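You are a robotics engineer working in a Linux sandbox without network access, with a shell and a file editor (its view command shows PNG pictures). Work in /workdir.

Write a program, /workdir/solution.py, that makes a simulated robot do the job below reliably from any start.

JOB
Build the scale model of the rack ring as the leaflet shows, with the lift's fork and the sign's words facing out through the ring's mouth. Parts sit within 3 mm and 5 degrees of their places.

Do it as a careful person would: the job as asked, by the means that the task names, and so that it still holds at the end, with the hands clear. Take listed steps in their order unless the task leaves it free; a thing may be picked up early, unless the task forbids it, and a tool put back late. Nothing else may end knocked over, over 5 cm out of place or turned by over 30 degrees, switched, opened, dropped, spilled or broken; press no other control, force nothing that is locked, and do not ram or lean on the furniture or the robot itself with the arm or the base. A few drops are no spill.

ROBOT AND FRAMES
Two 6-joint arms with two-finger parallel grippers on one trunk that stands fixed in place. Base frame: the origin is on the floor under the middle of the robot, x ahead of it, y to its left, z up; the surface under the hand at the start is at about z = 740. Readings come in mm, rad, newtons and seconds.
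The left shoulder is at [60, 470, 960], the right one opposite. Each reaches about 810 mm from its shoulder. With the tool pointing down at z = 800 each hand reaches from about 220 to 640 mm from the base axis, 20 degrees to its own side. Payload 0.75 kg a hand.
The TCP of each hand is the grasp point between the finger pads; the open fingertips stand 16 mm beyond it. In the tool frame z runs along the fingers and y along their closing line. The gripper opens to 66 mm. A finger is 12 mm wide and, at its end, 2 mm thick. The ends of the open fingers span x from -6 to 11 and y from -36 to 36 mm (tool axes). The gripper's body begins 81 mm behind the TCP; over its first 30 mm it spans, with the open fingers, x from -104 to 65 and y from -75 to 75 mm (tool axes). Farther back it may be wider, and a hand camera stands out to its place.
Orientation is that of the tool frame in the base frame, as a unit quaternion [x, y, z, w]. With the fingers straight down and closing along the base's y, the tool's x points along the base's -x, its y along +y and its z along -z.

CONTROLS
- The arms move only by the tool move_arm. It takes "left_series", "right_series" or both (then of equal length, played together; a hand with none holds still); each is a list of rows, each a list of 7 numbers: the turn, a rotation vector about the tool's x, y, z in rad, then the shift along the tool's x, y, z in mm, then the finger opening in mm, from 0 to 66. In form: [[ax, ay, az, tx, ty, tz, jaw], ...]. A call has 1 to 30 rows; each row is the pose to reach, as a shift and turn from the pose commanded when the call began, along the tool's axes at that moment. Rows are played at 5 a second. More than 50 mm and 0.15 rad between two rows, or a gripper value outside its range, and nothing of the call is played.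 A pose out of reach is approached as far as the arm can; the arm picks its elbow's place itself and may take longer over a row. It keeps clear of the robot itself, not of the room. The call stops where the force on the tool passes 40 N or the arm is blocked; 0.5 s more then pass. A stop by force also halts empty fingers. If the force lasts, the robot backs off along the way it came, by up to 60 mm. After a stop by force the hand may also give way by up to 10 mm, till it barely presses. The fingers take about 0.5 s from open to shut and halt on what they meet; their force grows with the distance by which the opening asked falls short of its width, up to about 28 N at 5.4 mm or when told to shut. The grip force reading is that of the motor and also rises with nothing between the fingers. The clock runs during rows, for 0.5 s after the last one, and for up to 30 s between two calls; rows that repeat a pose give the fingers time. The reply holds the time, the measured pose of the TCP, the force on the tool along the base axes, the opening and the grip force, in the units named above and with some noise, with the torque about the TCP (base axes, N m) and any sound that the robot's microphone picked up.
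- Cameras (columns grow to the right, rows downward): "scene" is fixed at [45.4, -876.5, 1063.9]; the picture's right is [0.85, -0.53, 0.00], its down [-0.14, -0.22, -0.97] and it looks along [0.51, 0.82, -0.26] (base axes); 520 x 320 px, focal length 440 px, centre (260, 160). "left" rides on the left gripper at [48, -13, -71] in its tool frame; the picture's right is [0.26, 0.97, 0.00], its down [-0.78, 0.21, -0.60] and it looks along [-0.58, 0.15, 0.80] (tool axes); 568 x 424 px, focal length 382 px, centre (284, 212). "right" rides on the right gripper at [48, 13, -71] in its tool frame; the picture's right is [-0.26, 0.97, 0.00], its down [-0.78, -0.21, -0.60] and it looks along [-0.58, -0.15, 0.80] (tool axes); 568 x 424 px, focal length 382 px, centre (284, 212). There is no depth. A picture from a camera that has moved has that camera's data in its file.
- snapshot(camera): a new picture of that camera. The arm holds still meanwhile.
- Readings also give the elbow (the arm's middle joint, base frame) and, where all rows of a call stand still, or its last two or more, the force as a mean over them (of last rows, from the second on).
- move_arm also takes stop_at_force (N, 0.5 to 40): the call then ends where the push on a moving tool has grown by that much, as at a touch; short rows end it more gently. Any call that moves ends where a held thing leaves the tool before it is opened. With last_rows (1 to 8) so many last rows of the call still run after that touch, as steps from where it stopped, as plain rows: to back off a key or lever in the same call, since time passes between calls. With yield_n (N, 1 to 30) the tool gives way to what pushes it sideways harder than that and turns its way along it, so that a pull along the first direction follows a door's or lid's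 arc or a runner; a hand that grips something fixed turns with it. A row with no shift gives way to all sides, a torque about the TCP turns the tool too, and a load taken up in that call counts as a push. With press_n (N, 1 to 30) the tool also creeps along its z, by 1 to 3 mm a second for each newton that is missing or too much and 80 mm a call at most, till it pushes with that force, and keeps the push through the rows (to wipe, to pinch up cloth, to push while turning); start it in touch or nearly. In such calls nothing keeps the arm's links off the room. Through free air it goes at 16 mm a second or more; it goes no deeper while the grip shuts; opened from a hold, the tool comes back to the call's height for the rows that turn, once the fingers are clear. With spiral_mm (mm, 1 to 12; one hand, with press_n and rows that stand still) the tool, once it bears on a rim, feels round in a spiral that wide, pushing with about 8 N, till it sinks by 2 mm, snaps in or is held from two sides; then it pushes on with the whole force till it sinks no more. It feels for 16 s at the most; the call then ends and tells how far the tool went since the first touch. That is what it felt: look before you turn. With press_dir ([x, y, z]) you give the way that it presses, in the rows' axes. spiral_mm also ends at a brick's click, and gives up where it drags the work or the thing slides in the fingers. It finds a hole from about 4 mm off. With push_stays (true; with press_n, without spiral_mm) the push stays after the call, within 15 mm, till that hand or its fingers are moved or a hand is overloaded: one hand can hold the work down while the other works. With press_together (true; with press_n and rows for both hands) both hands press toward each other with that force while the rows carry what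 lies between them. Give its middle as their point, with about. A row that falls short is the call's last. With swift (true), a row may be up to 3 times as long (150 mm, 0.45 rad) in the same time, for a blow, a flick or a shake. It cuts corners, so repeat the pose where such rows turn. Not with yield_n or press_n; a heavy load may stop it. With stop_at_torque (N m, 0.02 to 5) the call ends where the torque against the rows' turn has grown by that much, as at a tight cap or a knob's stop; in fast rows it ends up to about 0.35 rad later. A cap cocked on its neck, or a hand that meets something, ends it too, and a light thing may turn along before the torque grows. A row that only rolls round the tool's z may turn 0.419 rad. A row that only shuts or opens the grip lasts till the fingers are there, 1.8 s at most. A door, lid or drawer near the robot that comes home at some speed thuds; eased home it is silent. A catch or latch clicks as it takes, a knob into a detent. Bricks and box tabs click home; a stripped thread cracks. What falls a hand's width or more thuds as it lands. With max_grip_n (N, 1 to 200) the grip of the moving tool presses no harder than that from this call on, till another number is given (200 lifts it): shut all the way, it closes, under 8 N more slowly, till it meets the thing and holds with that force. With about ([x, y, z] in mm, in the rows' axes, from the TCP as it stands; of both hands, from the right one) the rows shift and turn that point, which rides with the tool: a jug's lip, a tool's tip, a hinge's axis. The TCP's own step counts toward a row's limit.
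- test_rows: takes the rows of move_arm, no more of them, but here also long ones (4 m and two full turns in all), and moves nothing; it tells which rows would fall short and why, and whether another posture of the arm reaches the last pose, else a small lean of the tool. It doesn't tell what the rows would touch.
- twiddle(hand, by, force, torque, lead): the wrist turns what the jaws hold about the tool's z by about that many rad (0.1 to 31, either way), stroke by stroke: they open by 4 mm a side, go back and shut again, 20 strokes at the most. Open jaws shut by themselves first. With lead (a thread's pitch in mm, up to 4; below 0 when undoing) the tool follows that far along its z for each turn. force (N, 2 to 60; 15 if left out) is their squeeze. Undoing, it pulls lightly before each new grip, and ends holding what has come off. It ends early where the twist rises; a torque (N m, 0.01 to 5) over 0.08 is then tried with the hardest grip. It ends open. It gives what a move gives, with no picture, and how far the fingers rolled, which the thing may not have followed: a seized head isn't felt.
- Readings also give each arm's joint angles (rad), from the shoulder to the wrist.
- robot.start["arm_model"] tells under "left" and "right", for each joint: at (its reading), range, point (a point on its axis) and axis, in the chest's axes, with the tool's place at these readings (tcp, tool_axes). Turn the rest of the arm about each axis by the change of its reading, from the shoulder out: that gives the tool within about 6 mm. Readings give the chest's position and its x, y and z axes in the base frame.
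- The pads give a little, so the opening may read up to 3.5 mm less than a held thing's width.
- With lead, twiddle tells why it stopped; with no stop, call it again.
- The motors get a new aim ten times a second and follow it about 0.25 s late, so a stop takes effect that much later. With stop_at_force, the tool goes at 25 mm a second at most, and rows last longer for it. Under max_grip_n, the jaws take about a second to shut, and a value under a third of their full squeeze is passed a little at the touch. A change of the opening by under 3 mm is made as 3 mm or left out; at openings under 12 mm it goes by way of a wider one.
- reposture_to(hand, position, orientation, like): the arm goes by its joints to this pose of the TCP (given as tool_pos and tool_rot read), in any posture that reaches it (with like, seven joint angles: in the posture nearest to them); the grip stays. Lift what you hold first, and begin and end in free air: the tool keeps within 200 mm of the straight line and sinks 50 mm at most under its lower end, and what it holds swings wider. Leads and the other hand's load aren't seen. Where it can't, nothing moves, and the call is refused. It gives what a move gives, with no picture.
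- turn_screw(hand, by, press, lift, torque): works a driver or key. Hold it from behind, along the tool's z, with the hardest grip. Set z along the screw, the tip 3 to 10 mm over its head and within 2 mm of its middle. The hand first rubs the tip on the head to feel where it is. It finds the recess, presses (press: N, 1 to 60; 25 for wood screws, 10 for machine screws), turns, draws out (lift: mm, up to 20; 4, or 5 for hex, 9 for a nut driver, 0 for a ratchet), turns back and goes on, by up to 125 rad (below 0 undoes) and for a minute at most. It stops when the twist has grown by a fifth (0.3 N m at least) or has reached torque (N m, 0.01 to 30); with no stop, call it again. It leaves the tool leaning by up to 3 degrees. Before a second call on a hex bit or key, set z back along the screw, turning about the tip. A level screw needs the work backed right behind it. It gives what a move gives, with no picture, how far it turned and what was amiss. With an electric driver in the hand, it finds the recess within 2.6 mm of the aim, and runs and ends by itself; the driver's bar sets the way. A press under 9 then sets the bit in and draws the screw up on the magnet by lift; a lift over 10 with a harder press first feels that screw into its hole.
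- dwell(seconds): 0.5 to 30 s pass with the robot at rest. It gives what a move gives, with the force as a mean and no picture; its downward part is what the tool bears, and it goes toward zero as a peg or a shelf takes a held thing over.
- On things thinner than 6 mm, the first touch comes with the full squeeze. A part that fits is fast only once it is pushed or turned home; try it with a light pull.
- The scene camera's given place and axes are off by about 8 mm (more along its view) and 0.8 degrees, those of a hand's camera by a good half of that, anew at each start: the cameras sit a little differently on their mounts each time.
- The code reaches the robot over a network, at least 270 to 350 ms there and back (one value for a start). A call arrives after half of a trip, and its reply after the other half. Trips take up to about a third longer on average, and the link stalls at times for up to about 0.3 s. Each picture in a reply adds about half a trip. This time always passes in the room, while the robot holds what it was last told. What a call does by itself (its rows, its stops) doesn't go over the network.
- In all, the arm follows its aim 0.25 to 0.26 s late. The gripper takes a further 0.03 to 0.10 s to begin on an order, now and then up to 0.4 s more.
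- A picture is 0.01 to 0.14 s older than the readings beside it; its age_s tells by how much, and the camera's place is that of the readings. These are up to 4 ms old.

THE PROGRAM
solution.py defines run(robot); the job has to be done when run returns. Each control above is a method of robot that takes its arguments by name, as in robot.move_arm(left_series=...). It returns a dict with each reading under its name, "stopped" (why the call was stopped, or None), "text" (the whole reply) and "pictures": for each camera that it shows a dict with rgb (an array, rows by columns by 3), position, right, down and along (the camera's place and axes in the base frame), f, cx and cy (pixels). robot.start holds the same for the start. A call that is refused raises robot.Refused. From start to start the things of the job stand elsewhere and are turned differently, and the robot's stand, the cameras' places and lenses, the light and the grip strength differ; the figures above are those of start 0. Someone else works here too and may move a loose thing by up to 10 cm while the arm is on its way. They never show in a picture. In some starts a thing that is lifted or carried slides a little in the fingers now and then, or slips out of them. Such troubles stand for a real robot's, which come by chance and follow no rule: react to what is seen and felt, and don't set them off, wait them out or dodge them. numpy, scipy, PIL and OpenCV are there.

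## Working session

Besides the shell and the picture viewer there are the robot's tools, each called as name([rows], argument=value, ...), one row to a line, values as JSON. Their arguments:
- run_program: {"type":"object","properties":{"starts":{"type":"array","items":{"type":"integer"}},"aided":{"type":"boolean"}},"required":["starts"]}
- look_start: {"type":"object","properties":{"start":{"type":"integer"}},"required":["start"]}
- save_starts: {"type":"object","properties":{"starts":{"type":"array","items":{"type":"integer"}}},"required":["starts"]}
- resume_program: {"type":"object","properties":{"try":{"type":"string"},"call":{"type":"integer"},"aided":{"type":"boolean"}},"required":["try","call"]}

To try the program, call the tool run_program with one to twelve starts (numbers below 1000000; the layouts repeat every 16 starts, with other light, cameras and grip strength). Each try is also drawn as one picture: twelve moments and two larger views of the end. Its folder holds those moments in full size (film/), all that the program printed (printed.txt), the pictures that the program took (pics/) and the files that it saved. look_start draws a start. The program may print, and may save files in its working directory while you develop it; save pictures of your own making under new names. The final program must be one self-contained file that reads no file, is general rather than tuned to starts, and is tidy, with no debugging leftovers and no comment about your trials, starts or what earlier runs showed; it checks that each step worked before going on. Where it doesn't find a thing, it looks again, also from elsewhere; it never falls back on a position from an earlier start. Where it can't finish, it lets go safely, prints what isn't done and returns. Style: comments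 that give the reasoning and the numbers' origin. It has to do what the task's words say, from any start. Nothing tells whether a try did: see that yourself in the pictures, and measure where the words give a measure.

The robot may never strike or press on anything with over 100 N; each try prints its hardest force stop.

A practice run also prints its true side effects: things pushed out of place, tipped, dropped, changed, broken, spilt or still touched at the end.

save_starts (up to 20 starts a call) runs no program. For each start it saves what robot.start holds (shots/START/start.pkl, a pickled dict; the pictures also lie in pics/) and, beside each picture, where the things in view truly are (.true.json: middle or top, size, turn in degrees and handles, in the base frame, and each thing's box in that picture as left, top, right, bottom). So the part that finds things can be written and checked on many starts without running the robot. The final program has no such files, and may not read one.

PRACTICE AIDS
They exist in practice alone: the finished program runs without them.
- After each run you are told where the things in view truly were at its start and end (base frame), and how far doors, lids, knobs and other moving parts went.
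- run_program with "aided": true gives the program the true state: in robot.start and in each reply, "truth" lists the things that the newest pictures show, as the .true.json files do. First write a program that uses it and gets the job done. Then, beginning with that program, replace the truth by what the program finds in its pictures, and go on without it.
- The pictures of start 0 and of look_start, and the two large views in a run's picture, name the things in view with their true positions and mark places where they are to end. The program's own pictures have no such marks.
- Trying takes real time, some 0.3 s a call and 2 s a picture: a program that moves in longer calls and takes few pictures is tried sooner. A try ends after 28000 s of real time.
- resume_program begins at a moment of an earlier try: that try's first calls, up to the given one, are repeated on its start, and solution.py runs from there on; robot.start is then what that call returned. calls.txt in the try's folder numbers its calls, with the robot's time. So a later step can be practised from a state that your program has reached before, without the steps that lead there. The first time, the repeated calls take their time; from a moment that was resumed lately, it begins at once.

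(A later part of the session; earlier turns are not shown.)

```bash
cd /workdir; cat src/l_build.py
```

```text
# ======================================================================================
# Taking parts and putting them in their places
# ======================================================================================

GRASP_GATE = (2, 2, 2, 1.2, 1.2)
SQUEEZE = 18  # N; the parts are light, and a section's lattice gives way at about 30
# Where a part comes down on the rim time after time, its aim is shifted by so many gates' widths.
FEELING_ROUND = ((0, 0), (0, 0), (0, 0), (0, 1.5), (0, -1.5), (1.5, 0), (-1.5, 0), (0, 3), (0, -3))


def squared(hold):
    """A thin part's hold once it hangs free, when it lies flat between the fingertips."""
    hold = shift(PINCH) @ turn(np.cross(hold[:3, 1] * np.sign(hold[1, 1]), Y)) @ shift(-PINCH) @ hold
    return hold @ shift(0, carry(inv(hold), PINCH)[1], 0)


class Builder(Planner):
    def __init__(self, robot):
        super().__init__(robot)
        self.suspects = []  # built-in things that a look has put in doubt
        self.sign_read = False

    def make_room(self, arm, poses):
        """Park the other arm if it is near these tool poses."""
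        other = self.other(arm)
        if clearance(arm.side, arm.solve(poses), OPEN, [], other=self.balls(other), table=False).min() < MARGIN:
            self.park(other)

    # ---- Taking

    def pick(self, move):
        part, arm, width = move.part, move.arm, move.width
        expected, seated, views = part.T, bool(part.base), []

        def sight():
            views.append(self.look(arm))
            if self.measure(views, {part: released(part) if seated else standing(part)}, arm):
                self.lose(part)
            if part.T is None or span(part.T @ move.grasp, expected @ move.grasp) > 25:
                raise Trouble(f"the {part.name} isn't where it was")

        start = part.T @ move.grasp @ shift(-BACK_OFF * Z)
        self.make_room(arm, np.r_[way_down(part, part.T, seated) @ move.grasp, [start]])
        self.travel(arm, arm.solve(start), width + SPARE)
        try:
            sight()
            arm.glide(shift(5 * Z) @ part.T @ move.grasp @ shift(-24 * Z), 10)
            sight()
            for grasp, width in part.ways_to_close(move.grasp, move.width, Scene(self, {}).sights(views, [part])):
                aim = shift(PINCH), part.T @ grasp @ shift(PINCH), GRASP_GATE
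                arm.poise(*aim)
                if not arm.home_in(*aim, 0) and arm.misses(*aim)[2] > 2.5:  # nearer than that, it has met the table
                    raise Trouble(f"the fingers didn't get round the {part.name}")
                arm.grip([width + 6, width, width - 6, 0, 0], max_grip_n=SQUEEZE if width > 12 else 200)  # thin parts are solid
                if max(width - 4.5, 0.7) < arm.width < width + 4:  # the pads give by up to 3.5 mm
                    break
                self.open_from(arm, part, move.grasp, move.width)
                views.clear()
                sight()
            else:
                raise Trouble(f"the fingers didn't close on the {part.name}")
        except Trouble:
            self.let_go(arm, part, move.grasp, move.width)
            raise
        hold = inv(arm.tool()) @ part.T
        arm.hold = shift(-Y * (hold @ grasp)[1, 3]) @ hold  # the fingers have centred it
        arm.load, arm.span, arm.shaky, part.base = part, width, part.askew(move.grasp), None
        for T in way_down(part, arm.tool() @ arm.hold, seated)[-2::-1]:
            arm.glide(T @ inv(arm.hold), 9)
        if part.name == "sign":
            arm.hold, arm.shaky = squared(arm.hold), False
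        self.inspect(arm, [arm], {}, TWISTED if arm.shaky else GRIPPED)

    def inspect(self, arm, cameras, doubts, hold=HELD):
        """See how the load lies in the fingers now, and where these other things are."""
        part = arm.load
        views = [self.look(camera) for camera in cameras]
        if arm.width < 0.7:
            raise Trouble(f"the {part.name} has slipped out of the hand")
        amiss = self.measure(views, {**doubts, part: hold}, arm)
        if amiss:
            self.suspects = [thing for thing in amiss if thing is not part]
            arm.shaky |= part in amiss and part.steady
            raise Trouble("not as expected: " + ", ".join(thing.name for thing in amiss))

    def let_go(self, arm, part, grasp, width):
        arm.load = None
        if arm.jaw < width:
            self.open_from(arm, part, grasp, width)
        arm.glide(arm.tool() @ shift(-BACK_OFF * Z), 12)

    def open_from(self, arm, part, grasp, width):
        """Open the fingers, and see that a section is clear of both, or a tip would lift it by its rail.

        Where it has rocked aside, the hand is centred on it again. Where it has gone all the way with one finger,
        that pad has bitten into the thin rail. It comes off if the section is stood back and the finger pushed down."""
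        upright = self.target(part) if part.base else part.T
        arm.grip([max(width - 3, 3), width + 3, width + SPARE, width + SPARE])
        for tried in range(5 * isinstance(part, Section)):
            unseen = self.measure([self.look(arm)], {part: DRAGGED}, arm)
            aside = abs(carry(inv(arm.tool()) @ part.T @ grasp, PINCH)[1])
            if unseen or aside < 2:
                break
            if aside > SPARE / 2 - 1.5 and tried < 2:
                arm.grip([width + 3] * 2)
                arm.home_in(shift(PINCH), upright @ grasp @ shift(PINCH), GRASP_GATE, 2.5 + tried)
                arm.grip([width + SPARE] * 2)
                part.move_to(upright)
            else:
                arm.glide(part.T @ grasp, 4)

    # ---- Putting

    def seats(self, part):
        """A part's seat as the partner of each of its two tips gives it, standing as it truly does."""
        return [self.filled[name].T @ inv(seat_of(name)) @ seat_of(part.place) for name in (STEPS[part.place] * 2)[:2]]

    def target(self, part, height=0.0):
        """The upright pose, so far above its seat, in which a part's two tips are in line with its partners."""
        depth, up = min(height, part.sink), self.board.T[:3, 2]
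        tips = np.array([carry(seat, tip + depth * Z) for seat, tip in zip(self.seats(part), part.tips)]) + (height - depth) * Z
        across = unit(np.cross(up, tips[1] - tips[0]))
        R = np.c_[np.cross(across, up), across, up]
        return pose(R, tips.mean(0) - R @ part.tips.mean(0))

    def partners(self, part):
        return [self.filled[name] for name in STEPS[part.place] if name != "board"]

    def post_observer(self, arm, poses, doubts):
        """Bring the other hand's camera to where it will best show the held part against its partner."""
        part, observer = arm.load, self.other(arm)
        way = arm.solve(np.r_[poses @ inv(arm.hold), [poses[-1] @ inv(arm.hold) @ shift(-BACK_OFF * Z)]])
        for distance in ((140, 300), (300, 450)):
            Q = self.viewpoints(observer, carry(poses[-2], part.tips.mean(0)), distance, (10, 60), self.balls(arm, way), most=30)
            errors = []
            for q in Q:
                views = [View(self.arms, a, a.lens) for a in (arm, observer)]
                for view in views:
                    view.reads = {arm: arm.reading_at(way[-3]), observer: observer.reading_at(q)}
                errors.append(self.foreseen_error(part, views, {**doubts, part: GRIPPED}))
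            if self.look_from(observer, Q, 12 * np.array(errors)):
                return [observer]
        return []

    def foreseen_error(self, part, views, doubts):
        """How far (mm) such views would leave the part's tips in doubt against its partner."""
        scene = Scene(self, doubts)
        sights = scene.sights(views, doubts)
        index = free_vars(sights)
        H = block_diag(*(var.info for var in index))
        for s in sights:
            J, w = s.equations(index, 1.0, 0.6)
            H += J.T @ (w[:, None] * J)
        chain = scene.chain(part, views[0])
        tips, axes = np.repeat(carry(product(chain), part.tips), 3, 0), np.tile(np.diag([1, 1, 0.5]), (2, 1))
        L = leverage(chain, tips, axes, index) - leverage(scene.chains[self.filled[STEPS[part.place][0]]], tips, axes, index)
        return np.sqrt(np.trace(L @ np.linalg.solve(H, L.T)) / 2)

    def lower(self, arm, target):
        """Feel the load down its line, target(height), till it bears. Returns the height at which it does."""
        part, owed, wound = arm.load, 0.0, np.zeros(2)

        def standing_at():
            tips = carry(part.T, part.tips.mean(0))
            above = tips[2] - carry(target(0), part.tips.mean(0))[2]
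            return above, (carry(target(above), part.tips.mean(0)) - tips)[:2]

        height, miss = standing_at()
        for _ in range(40):
            # Its partner guides it, so a small miss is one of the estimate, and one that lasts isn't fought.
            step, aside = np.clip(height, 2, 5), unit(miss) * max(norm(miss) - 0.5, 0) * (norm(wound) < 4)
            arm.slide([*aside, -step])
            before, (height, miss) = (height, miss), standing_at()
            wound += aside - before[1] + miss
            owed = 0 if before[0] - height > max(0.5 * step, 0.7) else owed + step - before[0] + height
            if owed > np.clip(3 * height, 1.5, 2 * TOUCH) or height < -4:  # pressing on what is home only makes the hand wander
                break
        return height

    def set_down(self, move):
        part, arm, spot = move.part, move.arm, move.spot
        if spot is None:
            raise Trouble("there is nowhere to set a part down")
        poses = way_down(part, spot, False)
        self.make_room(arm, poses @ inv(arm.hold))
        self.travel(arm, arm.solve(poses[0] @ inv(arm.hold)))
        try:
            self.inspect(arm, [arm], {self.board: SURVEYED})
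        except Trouble:  # a load that can't be made out is better stood down by feel than carried on
            if self.suspects or arm.width < 0.7:
                raise
        arm.glide(shift(8 * Z) @ spot @ inv(arm.hold), 10)
        self.lower(arm, lambda height: shift(height * Z) @ spot)
        part.floor, part.T = spot[2, 3], flat(*part.T[:2, 3], spot[2, 3], yaw_of(part.T))
        self.let_go(arm, part, inv(arm.hold), arm.span)

    def insert(self, arm, alike):
        part = arm.load
        arm.hold = arm.hold @ alike
        partners = self.partners(part)
        doubts = {self.board: SURVEYED, **{partner: partner.slop for partner in partners}}
        poses = way_down(part, self.board.T @ seat_of(part.place), True)
        self.make_room(arm, poses @ inv(arm.hold))
        self.travel(arm, arm.solve(poses[0] @ inv(arm.hold)))
        self.inspect(arm, [arm], {self.board: SURVEYED})
        cameras = self.post_observer(arm, poses, doubts) + [arm]
        inspect = functools.partial(self.inspect, arm, cameras, doubts)
        inspect()
        try:
            self.mate(arm, inspect)
        except Trouble:
            if arm.width > 0.7:
                arm.glide(shift(Z * (poses[0, 2, 3] - part.T[2, 3])) @ arm.tool(), 6)
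            raise
        self.filled[part.place], part.base = part, partners[0] if len(partners) == 1 else self.board
        part.move_to(part.T)
        self.suspects = partners + [part]
        self.let_go(arm, part, inv(arm.hold), arm.span)
        if not self.verdict(self.suspects, [self.look(camera) for camera in cameras]):
            self.suspects = []

    def mate(self, arm, inspect):
        """Line the load up over its partners by sight, and feel it home."""
        part, target = arm.load, functools.partial(self.target, arm.load)
        middle = shift(part.tips.mean(0))
        for offset in part.entry[1:]:
            arm.glide(target(offset[2]) @ shift(*offset[:2], 0) @ inv(arm.hold), 8)
        inspect()
        for aside in FEELING_ROUND:
            def aim():
                return arm.hold @ middle, target(part.sink) @ middle @ shift(*(aside * part.gate[3:]), 0), part.gate

            for _ in range(2):
                arm.poise(*aim())
                inspect()
                if np.abs(arm.misses(*aim())[1][:3]).max() < 1.3:
                    break
            if part.name == "bin":  # pressing on the tray would tip the mast, so it is let go just above its floor
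                if arm.home_in(*aim(), 0) or arm.misses(*aim())[2] < 1:
                    return
            elif arm.home_in(*aim(), 2.5) and self.lower(arm, target) < 2.5:
                return
        raise Trouble(f"the {part.name} wouldn't go in")

    # ---- Checking

    def sits(self, part):
        """Whether a part is home on its partners. One that has caught on something stands 4 mm or more too high."""
        seats = self.seats(part)
        misses = np.array([carry(inv(seat) @ part.T, tip) - tip for seat, tip in zip(seats, part.tips)])
        return misses[:, 2].max() < 2 and norm(misses).max() < 3 and norm(gap(part.T, seats[0])[:3]) < 4.5 * DEG

    def verdict(self, things, views):
        """Those of the built-in things that these views don't show in their places."""
        parts = [thing for thing in things if thing is not self.board]
        doubts = {self.board: SURVEYED, **{part: released(part) for part in parts}}
        return self.measure(views, doubts, views[-1].arm) or [part for part in parts if not self.sits(part)]

    def review(self, things):
        """Look at built-in things from more and more sides. Those that stay wrong are taken off the books."""
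        views, middle = [], np.mean([carry(thing.T, thing.shape.centre) for thing in things], 0)
        for _ in range(3):
            for arm in [arm for arm in self.arms if not arm.load]:
                views += self.peek(arm, middle, (150, 280), (25, 70), views)
            if not views:
                raise Trouble("the model couldn't be looked at")
            wrong = self.verdict(things, views)
            if not wrong:
                return
        parts = [part for part in wrong if part is not self.board]
        if not parts:
            self.lose(self.board)
        for part in parts[::-1]:
            if not any(part.place in STEPS.get(place, ()) for place in self.filled):
                print(f"The {part.name} isn't in its place.")
                del self.filled[part.place]

    def lose(self, thing):
        """Forget a thing's pose, and that of all that it carries. It may have been moved by 10 cm."""
        was, height = carry(thing.T, thing.shape.centre), thing.shape.corners[:, 2].max() + DECK
        thing.T = thing.base = None
        for other in self.known():
            if other.base and other.base.T is None:
                other.T, height = None, 150
        self.lost[thing] = was, keep_out(circle(100 + thing.shape.radius, 12) + was[:2], height)
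        self.sign_read &= thing.name != "sign"

    def find_lost(self):
        """Search round the last known spot of each lost thing, and then ever farther."""
        for thing, (was, _) in list(self.lost.items()):
            views = []
            for reach in (130, 170, 300, 1000):
                area = np.clip(was[[0, 0, 1, 1]] + reach * np.array([-1, 1, -1, 1]), *np.reshape(TABLE_AREA, (2, 2)).repeat(2, 0).T)
                self.sweep(views, area, 2 if reach < 200 else 4)
                self.find_in_holder(views)
                for floor in (TABLE, TABLE + DECK):
                    if thing.T is None:
                        thing.floor = floor
                        self.search([thing], views, area + thing.shape.radius * np.array([-1, 1, -1, 1]))
                if thing.T is not None:
                    del self.lost[thing]
                    break
            else:
                raise GiveUp(f"the {thing.name} wasn't found")
        for thing in self.things.values():
            if thing.base:
                thing.T = thing.base.T @ thing.seat

    # ---- The job

    def choose(self, place):
        """The next move for a place; the plain sections are alike, so it takes the one that is easiest to bring."""
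        parts = [part for part in self.things.values() if isinstance(part, Part)]
        if not any(part.place == place for part in parts):
            name = "plain" if place in ("right", "back", "left") else place
            moves = []
            for part in [part for part in parts if part.place is None and part.name.startswith(name)]:
                part.place = place
                moves.append(self.plan(part))
                part.place = None
            cheapest(moves).part.place = place
        part = next(part for part in parts if part.place == place)
        move = self.plan(part)
        if move.cost == np.inf and not self.holder_of(part):
            move = cheapest(self.clearing(part))
        if move.cost == np.inf:
            raise Trouble(f"no grasp brings the {part.name} to its place")
        return move

    def advance(self, place):
        """Make one move toward filling a place."""
        self.empty_hands(but=place)
        if place == "sign" and not self.sign_read:
            self.read_sign()
            self.sign_read = True
        move = self.choose(place)
        if not self.holder_of(move.part):
            self.pick(move)
            move = self.plan(move.part) if move.part.place == place else move
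        if move.spot is not None:
            self.set_down(move)
        elif np.isfinite(move.cost):
            self.insert(move.arm, move.alike)

    def empty_hands(self, but="none"):
        for part in [arm.load for arm in self.arms if arm.load and arm.load.place != but]:
            self.set_down(self.aside(part, self.spots(part)))

    def take_stock(self):
        """Make sure of whatever has been lost or is in doubt."""
        for arm in self.arms:
            if arm.load and arm.width < 0.7:
                self.lose(arm.load)
                arm.load = None
        self.find_lost()
        if self.suspects:
            self.review(self.suspects)
            self.suspects = []
            self.find_lost()

    def approve(self):
        """Go over the finished model once more, as later work may have disturbed earlier work."""
        for places in (("mast", "fork", "bin"), ("right", "back", "left"), ("red", "green", "tie beam", "sign")):
            self.review([self.filled[place] for place in places])
        if "sign" in self.filled and not self.read_sign():
            del self.filled["sign"]

    def missing(self):
        return [place for place in STEPS if place not in self.filled]

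    def build(self):
        tries, troubles = collections.Counter(), 0
        while True:
            tries[len(self.missing())] += 1
            if max(tries.values()) > 14:
                raise GiveUp("it took too many tries")
            try:
                self.take_stock()
                if troubles % 4 == 3:  # the hold may be what is wrong
                    self.empty_hands()
                if self.missing():
                    self.advance(self.missing()[0])
                else:
                    self.approve()
                    if not self.missing():
                        return
                troubles = 0
            except (Trouble, self.robot.Refused) as trouble:
                print(f"Trouble: {trouble}.")
                troubles += 1

    def retire(self):
        """Set down whatever is still held, and take the hands away."""
        for step in [self.empty_hands] * 3 + [functools.partial(self.park, arm) for arm in self.arms * 2]:
            try:
                step()
            except (Trouble, self.robot.Refused) as trouble:
                print(f"Trouble: {trouble}.")


def run(robot):
    builder = Builder(robot)
    try:
        builder.survey()
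        builder.build()
        print("The model is built.")
    except (Trouble, GiveUp, robot.Refused) as reason:
        print(f"Gave up: {reason}. Not done: {', '.join(builder.missing()) or 'the last check'}.")
    builder.retire()
```

```bash
cd /workdir; sed -n 262,372p runs/069_start72/log.txt | grep -vE "creep |glide|travel|slide" | cut -c1-200 | head -80
```

```text
[343 631s] m32  board 384/0.84 152/0.88 [ 0.09 -0.05  0.04  0.16  0.26  0.01] | fork 88/0.65 135/0.80 [ 0.87  0.51  0.38 -0.11  0.43  0.27] | bin 25/0.69 94/0.75 [ 0.42  3.23  0.06 -0.81  0.12  0.08]
[346 637s]   poised [-0.18  0.01  0.16 -0.78 -0.43  6.83]
[350 640s] m33  board 379/0.86 151/0.88 [-0.04  0.01 -0.09 -0.05 -0.13  0.08] | fork 86/0.63 155/0.82 [ 0.06 -0.12 -0.11  0.02 -0.17 -0.08] | bin 22/0.61 110/0.71 [ 0.26  6.91  0.09 -1.28  0.04  0.04]
[353 646s]   poised [-0.09 -0.07  0.12  0.77 -0.55  6.86]
[357 649s] m34  board 379/0.85 151/0.88 [-0.    0.    0.02 -0.12  0.31  0.11] | fork 90/0.64 177/0.82 [-0.68  0.04 -0.32 -0.14  0.15  0.15] | bin 25/0.70 95/0.75 [-0.11 -7.34 -0.03  1.37  0.02  0.26]
[369 666s]   home_in depth 0 True creeps 12 off [ 7.71  0.13  1.   -0.99 -0.65  0.41]
[370 668s]   grip [16. 22. 31. 31.] width 31.0 force 0.1 moved [ 0.14  0.32 -0.13 -0.73  0.03 -0.55]
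[375 673s] m35  board 423/0.85 205/0.88 [ 0.01  0.08  0.05  0.17 -0.15 -0.43] | fork 91/0.63 163/0.80 [ 0.04  0.15  0.17  0.14 -0.55 -0.21] | bin 17/0.72 109/0.81 [-0.54 -5.99 -0.14  1.91 -1.29 -0.35]
[375 673s] SITS fork True [ 4.29 -0.96 -0.16  0.12 -0.93 -0.99]
[375 673s] SITS bin False [13.79 -0.28  0.51 -0.33 -0.06 -0.47]
[381 686s] m36  board 277/0.83 410/0.86 [ 0.01 -0.04 -0.01 -0.51 -0.29 -0.46] | fork 137/0.69 77/0.69 [ 0.8  -0.38  0.16 -0.36 -0.11 -0.59] | bin 76/0.70 17/0.80 [ 0.39 -1.73  0.15  0.1  -0.04 -0.57]
[381 686s] SITS fork True [ 4.6  -0.15 -0.02 -0.07 -0.74 -1.11]
[381 686s] SITS bin False [15.47  0.16  0.62 -0.6   0.59 -0.56]
[388 704s] m37  board 277/0.86 410/0.86 373/0.83 407/0.88 [-0.02 -0.05 -0.03  0.35 -0.09  0.02] | fork 137/0.71 77/0.69 154/0.69 121/0.68 [ 0.01 -0.26 -0.03  0.29 -0.05 -0.04] | bin 76/0.72 17/0.77 90
[388 704s] SITS fork True [ 4.81 -0.12 -0.03 -0.08 -0.75 -1.15]
[388 704s] SITS bin False [15.52 -0.04  0.13 -0.46  0.58 -0.65]
[395 720s] m38  board 277/0.83 412/0.82 368/0.83 406/0.84 379/0.83 421/0.88 [-0.    0.14  0.03 -0.26  0.44  0.4 ] | fork 137/0.69 78/0.69 155/0.60 121/0.63 92/0.64 141/0.76 [-0.1   0.19 -0.05 -0.07  0
[395 720s] SITS fork True [ 4.76 -0.22 -0.1  -0.1  -0.7  -1.19]
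[395 720s] SITS bin False [15.49 -0.22  0.07 -0.48  0.59 -0.71]
[395 720s] PRINT The bin isn't in its place.
[395 720s] ======== ADVANCE bin
[395 720s] PICK bin right cost 3.5 lean 38 at [451.92 -15.53 803.64] spot None
[398 729s] m39  bin 106/0.81 [ 0.13 -1.11  0.18  0.52 -0.14  0.01]
[401 733s] m40  bin 107/0.78 119/0.81 [ 0.29 -0.13  0.31 -0.78 -0.15  0.63]
[404 737s]   poised [ 0.05 -0.17 -0.04  0.8   0.12  9.17]
[407 740s]   home_in depth 0 True creeps 3 off [ 0.86 -0.54 -0.33 -0.16 -0.61 -0.24]
[408 743s]   grip [25 19 13  0  0] width 19.1 force 15.4 moved [ 0.04 -0.06 -0.01  0.03  0.08  0.11]
[412 747s] m41  bin 107/0.75 [ 2.72 10.35 -0.73 -1.88  0.42 -2.13]
[412 747s] INSERT bin bin
[415 752s] m42  board 255/0.88 [-0.09 -0.02 -0.   -0.13 -0.27  0.02] | bin 109/0.77 [ 0.15  2.99  0.35 -0.06  0.03 -0.68]
[422 761s] m43  board 380/0.85 255/0.88 [-0.05 -0.03 -0.06  0.23  0.03 -0.07] | fork 110/0.63 91/0.83 [-0.84 -0.08  0.13  0.1  -0.11 -0.13] | bin 20/0.77 110/0.74 [-0.43  0.25  0.38 -0.2  -0.2   0.52]
[427 768s] m44  board 360/0.84 215/0.88 [ 0.07 -0.03 -0.04  0.13  0.05  0.21] | fork 100/0.66 145/0.79 [ 0.09  0.23 -0.15  0.13 -0.05  0.26] | bin 20/0.74 109/0.74 [ 0.31  0.07 -0.07  0.01  0.13 -0.02
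[430 774s]   poised [-0.09  0.17 -0.14  0.27  0.24 10.22]
[434 778s] m45  board 361/0.83 227/0.88 [-0.05 -0.02  0.02 -0.19  0.12 -0.25] | fork 104/0.67 126/0.79 [ 0.42 -0.16  0.17 -0.14  0.27 -0.35] | bin 20/0.76 107/0.74 [ 0.29  0.06  0.09 -0.03  0.09  0.05
[447 794s]   home_in depth 0 False creeps 13 off [ 1.07  1.34  1.27 -0.46  1.04  2.51]
[450 797s]   poised [ 0.13  0.18  0.04 -1.57  0.21  8.13]
[454 801s] m46  board 357/0.83 210/0.88 [ 0.04  0.03  0.03  0.1  -0.02  0.42] | fork 97/0.67 134/0.80 [ 0.38 -0.12  0.    0.15 -0.44  0.47] | bin 20/0.78 108/0.74 [-0.31  0.02  0.32 -0.02 -0.11  0.08]
[463 813s]   home_in depth 0 True creeps 9 off [ 0.1  -0.36  0.59 -0.53 -0.2   0.32]
[464 815s]   grip [16. 22. 31. 31.] width 31.4 force 0.0 moved [-0.13  0.06  0.02 -0.13 -0.21 -0.1 ]
[469 820s] m47  board 413/0.84 243/0.88 [ 0.   -0.01  0.06  0.1  -0.19 -0.39] | fork 100/0.62 181/0.82 [ 0.13  0.55  0.04 -0.11 -0.02 -0.39] | bin 15/0.76 100/0.83 [-0.24 -4.23 -0.05 -0.13 -0.19 -3.4 
[469 820s] SITS fork True [ 4.28 -0.05  0.09  0.25 -0.9  -1.23]
[469 820s] SITS bin True [ 4.33 -0.49  0.57 -0.11 -1.43 -3.77]
```

```bash
cd /workdir; export OMP_NUM_THREADS=1 OPENBLAS_NUM_THREADS=1; python /tmp/t90.py 043 056 057 2>&1 | tail -30; cat /tmp/t90.py; sed -n 1,200p src/d_parts.py | head -150
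```

```text
pedestal 24 []
mast 24 ['60:013 dz2.3 1deg']
fork 33 ['48:026 dz0.8 6deg', '51:025 dz0.9 4deg', '70:021 dz0.5 5deg']
bin 35 ['49:033 dz0.5 8deg', '49:035 dz-1.2 8deg', '65:029 dz-2.1 5deg']
rack 160 ['48:086 dz5.4 2deg', '52:040 dz4.0 2deg', '52:078 dz0.1 4deg', '53:071 dz3.8 4deg', '56:040 dz0.6 4deg', '56:062 dz-0.4 5deg', '61:076 dz3.9 3deg', '62:094 dz4.8 2deg', '63:077 dz4.9 2deg', '64:063 dz9.8 14deg', '64:068 dz1.4 9deg', '65:051 dz0.3 4deg', '67:051 dz1.4 7deg', '68:087 dz7.7 11deg', '69:041 dz4.6 2deg', '69:042 dz-0.9 6deg']
tie beam 24 ['48:106 dz0.4 6deg', '48:108 dz0.9 4deg', '67:112 dz1.9 2deg']
sign 23 ['51:107 dz3.1 5deg', '51:108 dz2.6 4deg', '62:124 dz2.8 1deg']
# changes of a hold between consecutive measures, per kind of part
import glob,pickle,sys,collections,numpy as np
from scipy.spatial.transform import Rotation
P=np.array([3.5,0,11,1.])
n=collections.Counter(); big=collections.defaultdict(list)
for run in sorted(r for p in sys.argv[1:] for r in glob.glob(f'/workdir/runs/{p}_start*')):
    last={}
    for f in sorted(glob.glob(run+'/m_*.pkl')):
        m=pickle.load(open(f,'rb'))
        for side,a in m['state']['arms'].items():
            if not a['load']: last.pop(side,None); continue
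            kind='rack' if 'rack' in a['load'] else a['load']
            if side in last and last[side][0]==a['load']:
                h0,h1=last[side][1],a['hold']; d=(np.linalg.inv(h1)@P-np.linalg.inv(h0)@P)[:3]
                ang=np.degrees(np.linalg.norm(Rotation.from_matrix(h0[:3,:3].T@h1[:3,:3]).as_rotvec()))
                if ang<60 and (d[2]>1.8 or ang>3.5): big[kind].append(f"{run[-2:]}:{f[-7:-4]} dz{d[2]:.1f} {ang:.0f}deg")
            else: n[kind]+=1
            last[side]=a['load'],a['hold']
for k in n: print(k,n[k],big[k])
# ======================================================================================
# The kit. Outer sizes are nominal, details are measured from close-up pictures (to about 0.1 mm).
# Each part's origin is the middle of its underside. The ring's mouth is the board's -y.
# ======================================================================================

DECK = 12.0  # the board's top above the table
FIELDS = {"green": -30, "right": 30, "back": 90, "left": 150, "red": 210}  # degrees round the stud
PEG_RADIUS, PIN_RADIUS = 119.45, 105.2  # of the circles that pegs and top pins stand on
PEGS = np.vstack([arc(PEG_RADIUS, a - 10, a + 10, 1) for a in FIELDS.values()])
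RACK_RADIUS, RACK_HEIGHT = 100.7, 108.0  # ring's centre to a section's origin; top of its caps
BAYS, BAY_IN, BAY_OUT = (-20, 0, 20), 93.0, 117.4
SOCKET_DEPTH, COLLAR_TOP, SLEEVE_AT, TRAY_AT, TRAY_FLOOR, SLOT_DEPTH = 15.0, 38.0, 22.1, -14.0, 3.0, 6.8
HOLDER_PLATE, HOLDER_SIGN_AT = 4.0, 62.0


def board_shape():
    s = Shape(4.0)
    s.prism(square(280), 2, DECK, (0.2, 0.3, 1))
    for name, a in FIELDS.items():
        outer, inner = (at_height(arc(r, a - 29.06, a + 29.06, 8), DECK) for r in (132.45, 80.07))
        s.curve(outer)
        s.curve(inner)
        s.line(outer[0], inner[0])
        s.line(outer[-1], inner[-1])
        if name in ("red", "green"):
            s.patches[name] = at_height(arc(100, a - 22, a + 22, 5), DECK)
    s.spacing = 1.5
    for at in PEGS:
        s.prism(at + circle(2.42, 12), DECK, DECK + 6, (0.5, 0.5, 0), rounded=True)
    s.prism(square(11.8), DECK, DECK + 5.3, (1, 0.5, 0.5))
    s.prism(square(11.8), DECK + 5.3, DECK + 7.05, (0, 0, 1), top=square(10.3))
    return s.done()


def bay_frame(angle):
    """A frame at the ring's centre, seen from a rack section, whose y runs through this bay."""
    return shift(0, -RACK_RADIUS, 0) @ turn(Z * angle * DEG)


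@functools.cache
def rack_shape(colour, pin_bay=None):
    s = Shape(2.0)
    outer, inner = (arc(r, 90 - 29.35, 90 + 29.35, 6) - [0, RACK_RADIUS] for r in (128.4, 84.0))
    for k in (0, 2, 4):
        s.prism(np.r_[outer[k:k + 3], inner[k:k + 3:2]], 0, 2.8, (0, 0, 0))
    for z, weight in ((2.8, 1), (0, 0.3)):
        s.curve(at_height(outer, z), weight)
        s.curve(at_height(inner, z), weight)
        for k in (0, -1):
            s.line(np.r_[outer[k], z], np.r_[inner[k], z], weight)
    for at in arc(PEG_RADIUS, 80, 100, 1) - [0, RACK_RADIUS]:
        s.loop(at_height(at + circle(2.8, 12), 2.8), 0.5)
    for a in BAYS:
        s.prism(rect(-15.25, 15.25, BAY_IN, BAY_OUT), 2.8, RACK_HEIGHT, (0, 0.4, 1), place=bay_frame(a))
        s.prism(rect(-10, 10, BAY_IN - 8, BAY_IN), 8, 103, (0, 0, 0), place=bay_frame(a))  # bins jut out here
    if pin_bay:
        s.spacing, at = 1.2, bay_frame(pin_bay) @ shift(0, PIN_RADIUS, 0)
        s.prism(circle(1.88, 12), RACK_HEIGHT, RACK_HEIGHT + 10, (1, 1, 0), place=at, rounded=True)
    rim = np.r_[arc(123.5, 64, 74, 2), arc(123.5, 86, 94, 2), arc(123.5, 106, 116, 2), arc(88, 65, 115, 6)]
    s.patches[colour] = at_height(rim - [0, RACK_RADIUS], 2.8)
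    return s.done()


def pedestal_shape():
    s = Shape(1.2)
    s.prism(circle(21), 0, 2.8, (0.3, 0, 1))
    s.prism(circle(14.9), 2.8, 26.1, (0.3, 1, 1), rounded=True)
    s.loop(at_height(square(12.25), 26.1))
    return s.done()


def mast_shape():
    s = Shape(1.2)
    s.prism(square(8.2), 0, 3, (0.5, 0.5, 0.5), top=square(12.2))
    s.prism(square(12.2), 3, 34.5, (0, 1, 0))
    s.prism(square(18.05), 34.5, 37.8, (1, 0.5, 1))
    s.prism(square(12.2), 37.8, 85, (0.5, 1, 1))
    s.prism(square(12.2), 85, 88, (0, 0.3, 0.7), top=square(8.2))
    return s.done()


def fork_shape():
    s = Shape(1.2)
    s.prism(square(19.8) + [0, SLEEVE_AT], 0, 18, (0.6, 1, 1))
    s.loop(at_height(square(12.5) + [0, SLEEVE_AT], 18))
    s.prism(rect(-13, 13, 4, 12.1), 0, 2.8, (0.5, 0, 1))
    s.prism(rect(-13, 13, -32, 4), 0, 7.55, (0.6, 0.6, 1))
    s.loop(at_height(rect(-10.75, 10.75, -29.75, 1.75), 7.55))
    return s.done()


def bin_shape():
    s = Shape(1.2)
    s.prism(rect(-8.5, 8.5, -13.6, 13.6), 0, 16.4, top=rect(-9.95, 9.95, -15, 15), rounded=True)
    s.loop(at_height(rect(-8.4, 8.4, -13.45, 13.45), 16.4), 0.5)
    s.patches["blue"] = grid((-5, 5), (-9, 0, 9), [16.5])
    return s.done()


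def beam_shape():
    s = Shape(2.0)
    s.prism(rect(-75.5, 75.5, -11.05, 11.05), 0, 8.9, (0.6, 0.6, 1))
    s.loop(at_height(rect(-40.85, 40.85, -1.87, 1.87), 8.9))
    s.spacing = 1.0
    for x in (-67.55, 67.55):
        s.loop(at_height(circle(2.78, 12) + [x, 0], 8.9))
    return s.done()


def sign_shape():
    """The words are on the -y face."""
    s = Shape(1.5)
    s.prism(rect(-40, 40, -1.48, 1.48), 0, 31.9)
    return s.done()


def holder_shape():
    """The screwed-down plate that holds the mast (at its origin) and the sign."""
    s = Shape(3.0)
    s.prism(rect(-49.9, 49.9, -16.8, 73), 0, HOLDER_PLATE, (0.3, 0, 1))
    s.prism(square(21.7), HOLDER_PLATE, 17.6)
    s.prism(rect(-34.7, 34.7, -6.75, 6.75) + [0, HOLDER_SIGN_AT], HOLDER_PLATE, 11.2, (0.5, 0.5, 0.5))
    return s.done()


def leaflet_shape():
    """A card that leans back at 60 degrees. A fit may take its printed frame for its edge, hence the plumper body."""
    s = Shape(8.0, 12)
    side = np.array([[-96.5, 0], [96.5, 0], [56.5, 265]])
    s.body(*(np.c_[[x] * 3, side + [[-10, 0], [0, 0], [-5, 8]]] for x in (-218, 218)), (0, 0, 0))
    s.loop(np.array([[-210, *side[0]], [210, *side[0]], [210, *side[2]], [-210, *side[2]]]))
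    return s.done()


# ======================================================================================
# The hand, in the tool's frame: outer sizes from the task, the rest measured from pictures
# ======================================================================================

PINCH = np.array([3.5, 0, 11.0])  # middle of the patch where the fingertips bear on a thing


def finger_shape(sign):
    """The finger on the side of that sign, as it stands with the jaws shut."""
    def ring(z, x0, x1, y0, y1):
        return at_height(rect(x0, x1, y0, y1) * [1, sign], z)

    s = Shape(1.5)
    tip, middle = ring(14.85, -1.17, 8.84, -0.05, 1.58), ring(-30, -17.0, 17.3, 4.96, 22.98)
    middle[0, 1] = 4.35 * sign
    s.body(tip, middle, (0, 0, 0))
```

run_program(starts=[80,81,82,83,84,85,86,87])

```text
start 80: the program ran to its end; ended at 1709 s after 900 calls; force stops 0; side effects: none; picture: runs/070_start80/film.png
truly, at the start (base frame, mm): model board middle [454.0, -16.0, 750.0], turned -177.0 degrees; red footed rack section middle [361.0, 467.0, 800.0], turned -127.0 degrees; rack section middle [359.0, 260.0, 794.0], turned -23.0 degrees; rack section middle [545.0, 402.0, 794.0], turned -11.0 degrees; rack section middle [508.0, 233.0, 794.0], turned -138.0 degrees; green footed rack section middle [610.0, -384.0, 800.0], turned 82.0 degrees; model pedestal middle [506.0, -443.0, 753.0], turned 34.0 degrees; model lift mast middle [507.0, -230.0, 788.0], turned -90.0 degrees; model lift fork middle [655.0, -236.0, 749.0], turned -9.0 degrees; model bin middle [373.0, -389.0, 748.0], turned 45.0 degrees; model tie beam middle [353.0, -275.0, 744.0], turned -161.0 degrees; model sign middle [569.0, -230.0, 760.0], turned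 -90.0 degrees; leaflet middle [732.0, 82.0, 873.0], turned -89.0 degrees
truly, at the end (base frame, mm): model board middle [454.0, -16.0, 750.0], turned -177.0 degrees; red footed rack section middle [538.0, 39.0, 812.0], turned -57.0 degrees; rack section middle [543.0, -62.0, 806.0], turned -116.0 degrees; rack section middle [460.0, -116.0, 806.0], turned -177.0 degrees; rack section middle [370.0, -71.0, 806.0], turned 123.0 degrees; green footed rack section middle [365.0, 30.0, 812.0], turned 64.0 degrees; model pedestal middle [454.0, -16.0, 765.0], turned 92.0 degrees; model lift mast middle [454.0, -14.0, 807.0], turned -88.0 degrees; model lift fork middle [454.0, 8.0, 809.0], turned -178.0 degrees; model bin middle [453.0, 22.0, 809.0], turned 1.0 degrees; model tie beam middle [450.0, 66.0, 864.0], turned 3.0 degrees; model sign middle [450.0, 66.0, 878.0], turned -177.0 degrees
The model is built.

start 81: the program ran to its end; ended at 1727 s after 972 calls; force stops 0; side effects: none; picture: runs/070_start81/film.png
truly, at the start (base frame, mm): model board middle [483.0, -40.0, 750.0], turned -90.0 degrees; red footed rack section middle [460.0, 390.0, 800.0], turned 104.0 degrees; rack section middle [382.0, 197.0, 794.0], turned 159.0 degrees; rack section middle [524.0, 181.0, 794.0], turned -86.0 degrees; rack section middle [668.0, 302.0, 794.0], turned 103.0 degrees; green footed rack section middle [661.0, -394.0, 800.0], turned 167.0 degrees; model pedestal middle [476.0, -268.0, 753.0], turned 25.0 degrees; model lift mast middle [557.0, -280.0, 788.0], turned -90.0 degrees; model lift fork middle [381.0, -249.0, 749.0], turned 141.0 degrees; model bin middle [670.0, -150.0, 748.0], turned 164.0 degrees; model tie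 beam middle [400.0, -421.0, 744.0], turned -34.0 degrees; model sign middle [619.0, -280.0, 760.0], turned -90.0 degrees
truly, at the end (base frame, mm): model board middle [483.0, -40.0, 750.0], turned -90.0 degrees; red footed rack section middle [432.0, 46.0, 812.0], turned 29.0 degrees; rack section middle [583.0, -40.0, 806.0], turned -90.0 degrees; rack section middle [533.0, -127.0, 806.0], turned -151.0 degrees; rack section middle [533.0, 46.0, 806.0], turned -30.0 degrees; green footed rack section middle [433.0, -126.0, 812.0], turned 150.0 degrees; model pedestal middle [483.0, -40.0, 765.0], turned 90.0 degrees; model lift mast middle [481.0, -40.0, 807.0], turned -90.0 degrees; model lift fork middle [459.0, -39.0, 809.0], turned -90.0 degrees; model bin middle [444.0, -40.0, 809.0], turned 90.0 degrees; model tie beam middle [402.0, -39.0, 864.0], turned -89.0 degrees; model sign middle [402.0, -38.0, 878.0], turned -89.0 degrees
Trouble: the bin isn't where it was.
Trouble: the fingers didn't get round the green-footed rack section.
The model is built.

start 82: the program ran to its end; ended at 2430 s after 1240 calls; force stops 0; side effects: none; picture: runs/070_start82/film.png
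truly, at the start (base frame, mm): model board middle [517.0, 50.0, 750.0], turned -96.0 degrees; red footed rack section middle [535.0, 527.0, 800.0], turned -122.0 degrees; rack section middle [371.0, 437.0, 794.0], turned 74.0 degrees; rack section middle [486.0, 306.0, 794.0], turned -61.0 degrees; rack section middle [664.0, 321.0, 794.0], turned -175.0 degrees; green footed rack section middle [646.0, -343.0, 800.0], turned 5.0 degrees; model pedestal middle [404.0, -461.0, 753.0], turned -64.0 degrees; model lift mast middle [557.0, -180.0, 788.0], turned -90.0 degrees; model lift fork middle [750.0, -246.0, 749.0], turned 121.0 degrees; model bin middle [500.0, -147.0, 748.0], turned 2.0 degrees; model tie beam middle [385.0, -315.0, 744.0], turned 89.0 degrees; model sign middle [619.0, -180.0, 760.0], turned -90.0 degrees
truly, at the end (base frame, mm): model board middle [517.0, 51.0, 750.0], turned -96.0 degrees; red footed rack section middle [476.0, 142.0, 812.0], turned 24.0 degrees; rack section middle [617.0, 40.0, 806.0], turned -96.0 degrees; rack section middle [558.0, -41.0, 806.0], turned -154.0 degrees; rack section middle [576.0, 132.0, 806.0], turned -36.0 degrees; green footed rack section middle [459.0, -30.0, 812.0], turned 144.0 degrees; model pedestal middle [542.0, 38.0, 771.0], turned 57.0 degrees; model tie beam middle [437.0, 60.0, 864.0], turned 84.0 degrees; model sign middle [437.0, 60.0, 878.0], turned -97.0 degrees
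Trouble: the mast isn't where it was.
Trouble: the mast isn't where it was.
Trouble: no grasp brings the fork to its place.
Trouble: the green-footed rack section wouldn't go in.
The bin isn't in its place.
The fork isn't in its place.
The mast isn't in its place.
Trouble: the mast isn't where it was.
Gave up: the mast wasn't found. Not done: mast, fork, bin.

start 83: the program ran to its end; ended at 1490 s after 826 calls; force stops 0; side effects: none; picture: runs/070_start83/film.png
truly, at the start (base frame, mm): model board middle [434.0, 97.0, 750.0], turned -92.0 degrees; red footed rack section middle [427.0, 435.0, 800.0], turned 72.0 degrees; rack section middle [289.0, 332.0, 794.0], turned -95.0 degrees; rack section middle [300.0, 523.0, 794.0], turned 90.0 degrees; rack section middle [565.0, 383.0, 794.0], turned -26.0 degrees; green footed rack section middle [572.0, -316.0, 800.0], turned -76.0 degrees; model pedestal middle [296.0, -383.0, 753.0], turned -138.0 degrees; model lift mast middle [457.0, -130.0, 788.0], turned -90.0 degrees; model lift fork middle [401.0, -241.0, 749.0], turned 31.0 degrees; model bin middle [584.0, -183.0, 748.0], turned -95.0 degrees; model tie beam middle [298.0, -249.0, 744.0], turned 67.0 degrees; model sign middle [519.0, -130.0, 760.0], turned -90.0 degrees
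truly, at the end (base frame, mm): model board middle [434.0, 97.0, 750.0], turned -92.0 degrees; red footed rack section middle [387.0, 186.0, 812.0], turned 28.0 degrees; rack section middle [481.0, 9.0, 806.0], turned -152.0 degrees; rack section middle [487.0, 182.0, 806.0], turned -31.0 degrees; rack section middle [534.0, 94.0, 806.0], turned -92.0 degrees; green footed rack section middle [381.0, 12.0, 812.0], turned 148.0 degrees; model pedestal middle [434.0, 97.0, 765.0], turned -2.0 degrees; model lift mast middle [433.0, 98.0, 807.0], turned -92.0 degrees; model lift fork middle [411.0, 98.0, 809.0], turned -92.0 degrees; model bin middle [396.0, 99.0, 809.0], turned -92.0 degrees; model tie beam middle [354.0, 100.0, 864.0], turned -92.0 degrees; model sign middle [354.0, 100.0, 878.0], turned -92.0 degrees
The model is built.

start 84: the program ran to its end; ended at 1460 s after 771 calls; force stops 0; side effects: none; picture: runs/070_start84/film.png
truly, at the start (base frame, mm): model board middle [432.0, -91.0, 750.0], turned -84.0 degrees; red footed rack section middle [574.0, 293.0, 800.0], turned -20.0 degrees; rack section middle [291.0, 316.0, 794.0], turned 28.0 degrees; rack section middle [408.0, 160.0, 794.0], turned -95.0 degrees; rack section middle [561.0, 129.0, 794.0], turned -20.0 degrees; green footed rack section middle [574.0, -486.0, 800.0], turned -31.0 degrees; model pedestal middle [272.0, -334.0, 753.0], turned 11.0 degrees; model lift mast middle [457.0, -330.0, 788.0], turned -90.0 degrees; model lift fork middle [580.0, -370.0, 749.0], turned 43.0 degrees; model bin middle [302.0, -402.0, 748.0], turned -11.0 degrees; model tie beam middle [453.0, -522.0, 744.0], turned -70.0 degrees; model sign middle [519.0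, -330.0, 760.0], turned -90.0 degrees
truly, at the end (base frame, mm): model board middle [432.0, -91.0, 750.0], turned -84.0 degrees; red footed rack section middle [374.0, -10.0, 812.0], turned 36.0 degrees; rack section middle [473.0, 0.0, 806.0], turned -24.0 degrees; rack section middle [492.0, -172.0, 806.0], turned -144.0 degrees; rack section middle [532.0, -81.0, 806.0], turned -84.0 degrees; green footed rack section middle [392.0, -182.0, 812.0], turned 156.0 degrees; model pedestal middle [433.0, -91.0, 765.0], turned 97.0 degrees; model lift mast middle [431.0, -91.0, 807.0], turned -83.0 degrees; model lift fork middle [409.0, -94.0, 809.0], turned -83.0 degrees; model bin middle [395.0, -95.0, 809.0], turned 96.0 degrees; model tie beam middle [353.0, -99.0, 864.0], turned -84.0 degrees; model sign middle [353.0, -99.0, 878.0], turned -84.0 degrees
The model is built.

start 85: the program ran to its end; ended at 1538 s after 787 calls; force stops 0; side effects: none; picture: runs/070_start85/film.png
truly, at the start (base frame, mm): model board middle [380.0, -64.0, 750.0], turned -9.0 degrees; red footed rack section middle [434.0, 270.0, 800.0], turned 145.0 degrees; rack section middle [279.0, 293.0, 794.0], turned 147.0 degrees; rack section middle [392.0, 161.0, 794.0], turned -174.0 degrees; rack section middle [642.0, 150.0, 794.0], turned 94.0 degrees; green footed rack section middle [541.0, -521.0, 800.0], turned 126.0 degrees; model pedestal middle [327.0, -290.0, 753.0], turned -150.0 degrees; model lift mast middle [457.0, -280.0, 788.0], turned -90.0 degrees; model lift fork middle [284.0, -369.0, 749.0], turned -136.0 degrees; model bin middle [251.0, -296.0, 748.0], turned -179.0 degrees; model tie beam middle [330.0, -567.0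, 744.0], turned 11.0 degrees; model sign middle [519.0, -280.0, 760.0], turned -90.0 degrees; leaflet middle [723.0, -164.0, 873.0], turned -93.0 degrees
truly, at the end (base frame, mm): model board middle [380.0, -64.0, 750.0], turned -9.0 degrees; red footed rack section middle [287.0, -100.0, 812.0], turned 112.0 degrees; rack section middle [473.0, -28.0, 806.0], turned -69.0 degrees; rack section middle [396.0, 35.0, 806.0], turned -9.0 degrees; rack section middle [302.0, -1.0, 806.0], turned 51.0 degrees; green footed rack section middle [459.0, -126.0, 812.0], turned -129.0 degrees; model pedestal middle [380.0, -64.0, 765.0], turned -99.0 degrees; model lift mast middle [380.0, -66.0, 807.0], turned -99.0 degrees; model lift fork middle [377.0, -88.0, 809.0], turned -9.0 degrees; model bin middle [376.0, -102.0, 809.0], turned 172.0 degrees; model tie beam middle [369.0, -142.0, 864.0], turned -9.0 degrees; model sign middle [370.0, -142.0, 878.0], turned -9.0 degrees
The model is built.

start 86: the program ran to its end; ended at 1532 s after 820 calls; force stops 0; side effects: none; picture: runs/070_start86/film.png
truly, at the start (base frame, mm): model board middle [416.0, 24.0, 750.0], turned -94.0 degrees; red footed rack section middle [365.0, 425.0, 800.0], turned -22.0 degrees; rack section middle [275.0, 298.0, 794.0], turned 146.0 degrees; rack section middle [412.0, 287.0, 794.0], turned 90.0 degrees; rack section middle [559.0, 307.0, 794.0], turned 8.0 degrees; green footed rack section middle [600.0, -355.0, 800.0], turned 149.0 degrees; model pedestal middle [353.0, -180.0, 753.0], turned -91.0 degrees; model lift mast middle [457.0, -230.0, 788.0], turned -90.0 degrees; model lift fork middle [328.0, -447.0, 749.0], turned 146.0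 degrees; model bin middle [580.0, -157.0, 748.0], turned 84.0 degrees; model tie beam middle [430.0, -384.0, 744.0], turned 116.0 degrees; model sign middle [519.0, -230.0, 760.0], turned -90.0 degrees; leaflet middle [744.0, -16.0, 873.0], turned -91.0 degrees
truly, at the end (base frame, mm): model board middle [416.0, 24.0, 750.0], turned -94.0 degrees; red footed rack section middle [372.0, 114.0, 812.0], turned 26.0 degrees; rack section middle [460.0, -66.0, 806.0], turned -154.0 degrees; rack section middle [471.0, 107.0, 806.0], turned -33.0 degrees; rack section middle [516.0, 17.0, 806.0], turned -94.0 degrees; green footed rack section middle [360.0, -59.0, 812.0], turned 146.0 degrees; model pedestal middle [416.0, 24.0, 765.0], turned -4.0 degrees; model lift mast middle [414.0, 24.0, 807.0], turned -94.0 degrees; model lift fork middle [392.0, 25.0, 809.0], turned -94.0 degrees; model bin middle [377.0, 25.0, 809.0], turned 86.0 degrees; model tie beam middle [336.0, 30.0, 864.0], turned 86.0 degrees; model sign middle [336.0, 31.0, 878.0], turned -94.0 degrees
Trouble: the pedestal isn't where it was.
The model is built.

start 87: the program ran to its end; ended at 1838 s after 983 calls; force stops 0; side effects: none; picture: runs/070_start87/film.png
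truly, at the start (base frame, mm): model board middle [544.0, 36.0, 750.0], turned -91.0 degrees; red footed rack section middle [402.0, 559.0, 800.0], turned 94.0 degrees; rack section middle [419.0, 308.0, 794.0], turned 144.0 degrees; rack section middle [591.0, 279.0, 794.0], turned 160.0 degrees; rack section middle [590.0, 439.0, 794.0], turned -119.0 degrees; green footed rack section middle [680.0, -369.0, 800.0], turned 104.0 degrees; model pedestal middle [578.0, -309.0, 753.0], turned -11.0 degrees; model lift mast middle [557.0, -180.0, 788.0], turned -90.0 degrees; model lift fork middle [373.0, -236.0, 749.0], turned 162.0 degrees; model bin middle [391.0, -344.0, 748.0], turned -162.0 degrees; model tie beam middle [485.0, -415.0, 744.0], turned 121.0 degrees; model sign middle [619.0, -180.0, 760.0], turned -90.0 degrees
truly, at the end (base frame, mm): model board middle [544.0, 36.0, 750.0], turned -91.0 degrees; red footed rack section middle [495.0, 124.0, 812.0], turned 28.0 degrees; rack section middle [644.0, 34.0, 806.0], turned -91.0 degrees; rack section middle [595.0, 122.0, 806.0], turned -31.0 degrees; rack section middle [592.0, -52.0, 806.0], turned -151.0 degrees; green footed rack section middle [492.0, -49.0, 812.0], turned 149.0 degrees; model pedestal middle [544.0, 36.0, 765.0], turned -2.0 degrees; model lift mast middle [542.0, 36.0, 807.0], turned -92.0 degrees; model lift fork middle [520.0, 38.0, 809.0], turned -92.0 degrees; model bin middle [505.0, 39.0, 809.0], turned -92.0 degrees; model tie beam middle [462.0, 39.0, 864.0], turned 89.0 degrees; model sign middle [462.0, 40.0, 878.0], turned -91.0 degrees
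Trouble: the right arm was stopped: stopped in row 1 (right hand): the held thing left the tool; the commanded pose is now the measured one.
The model is built.
```

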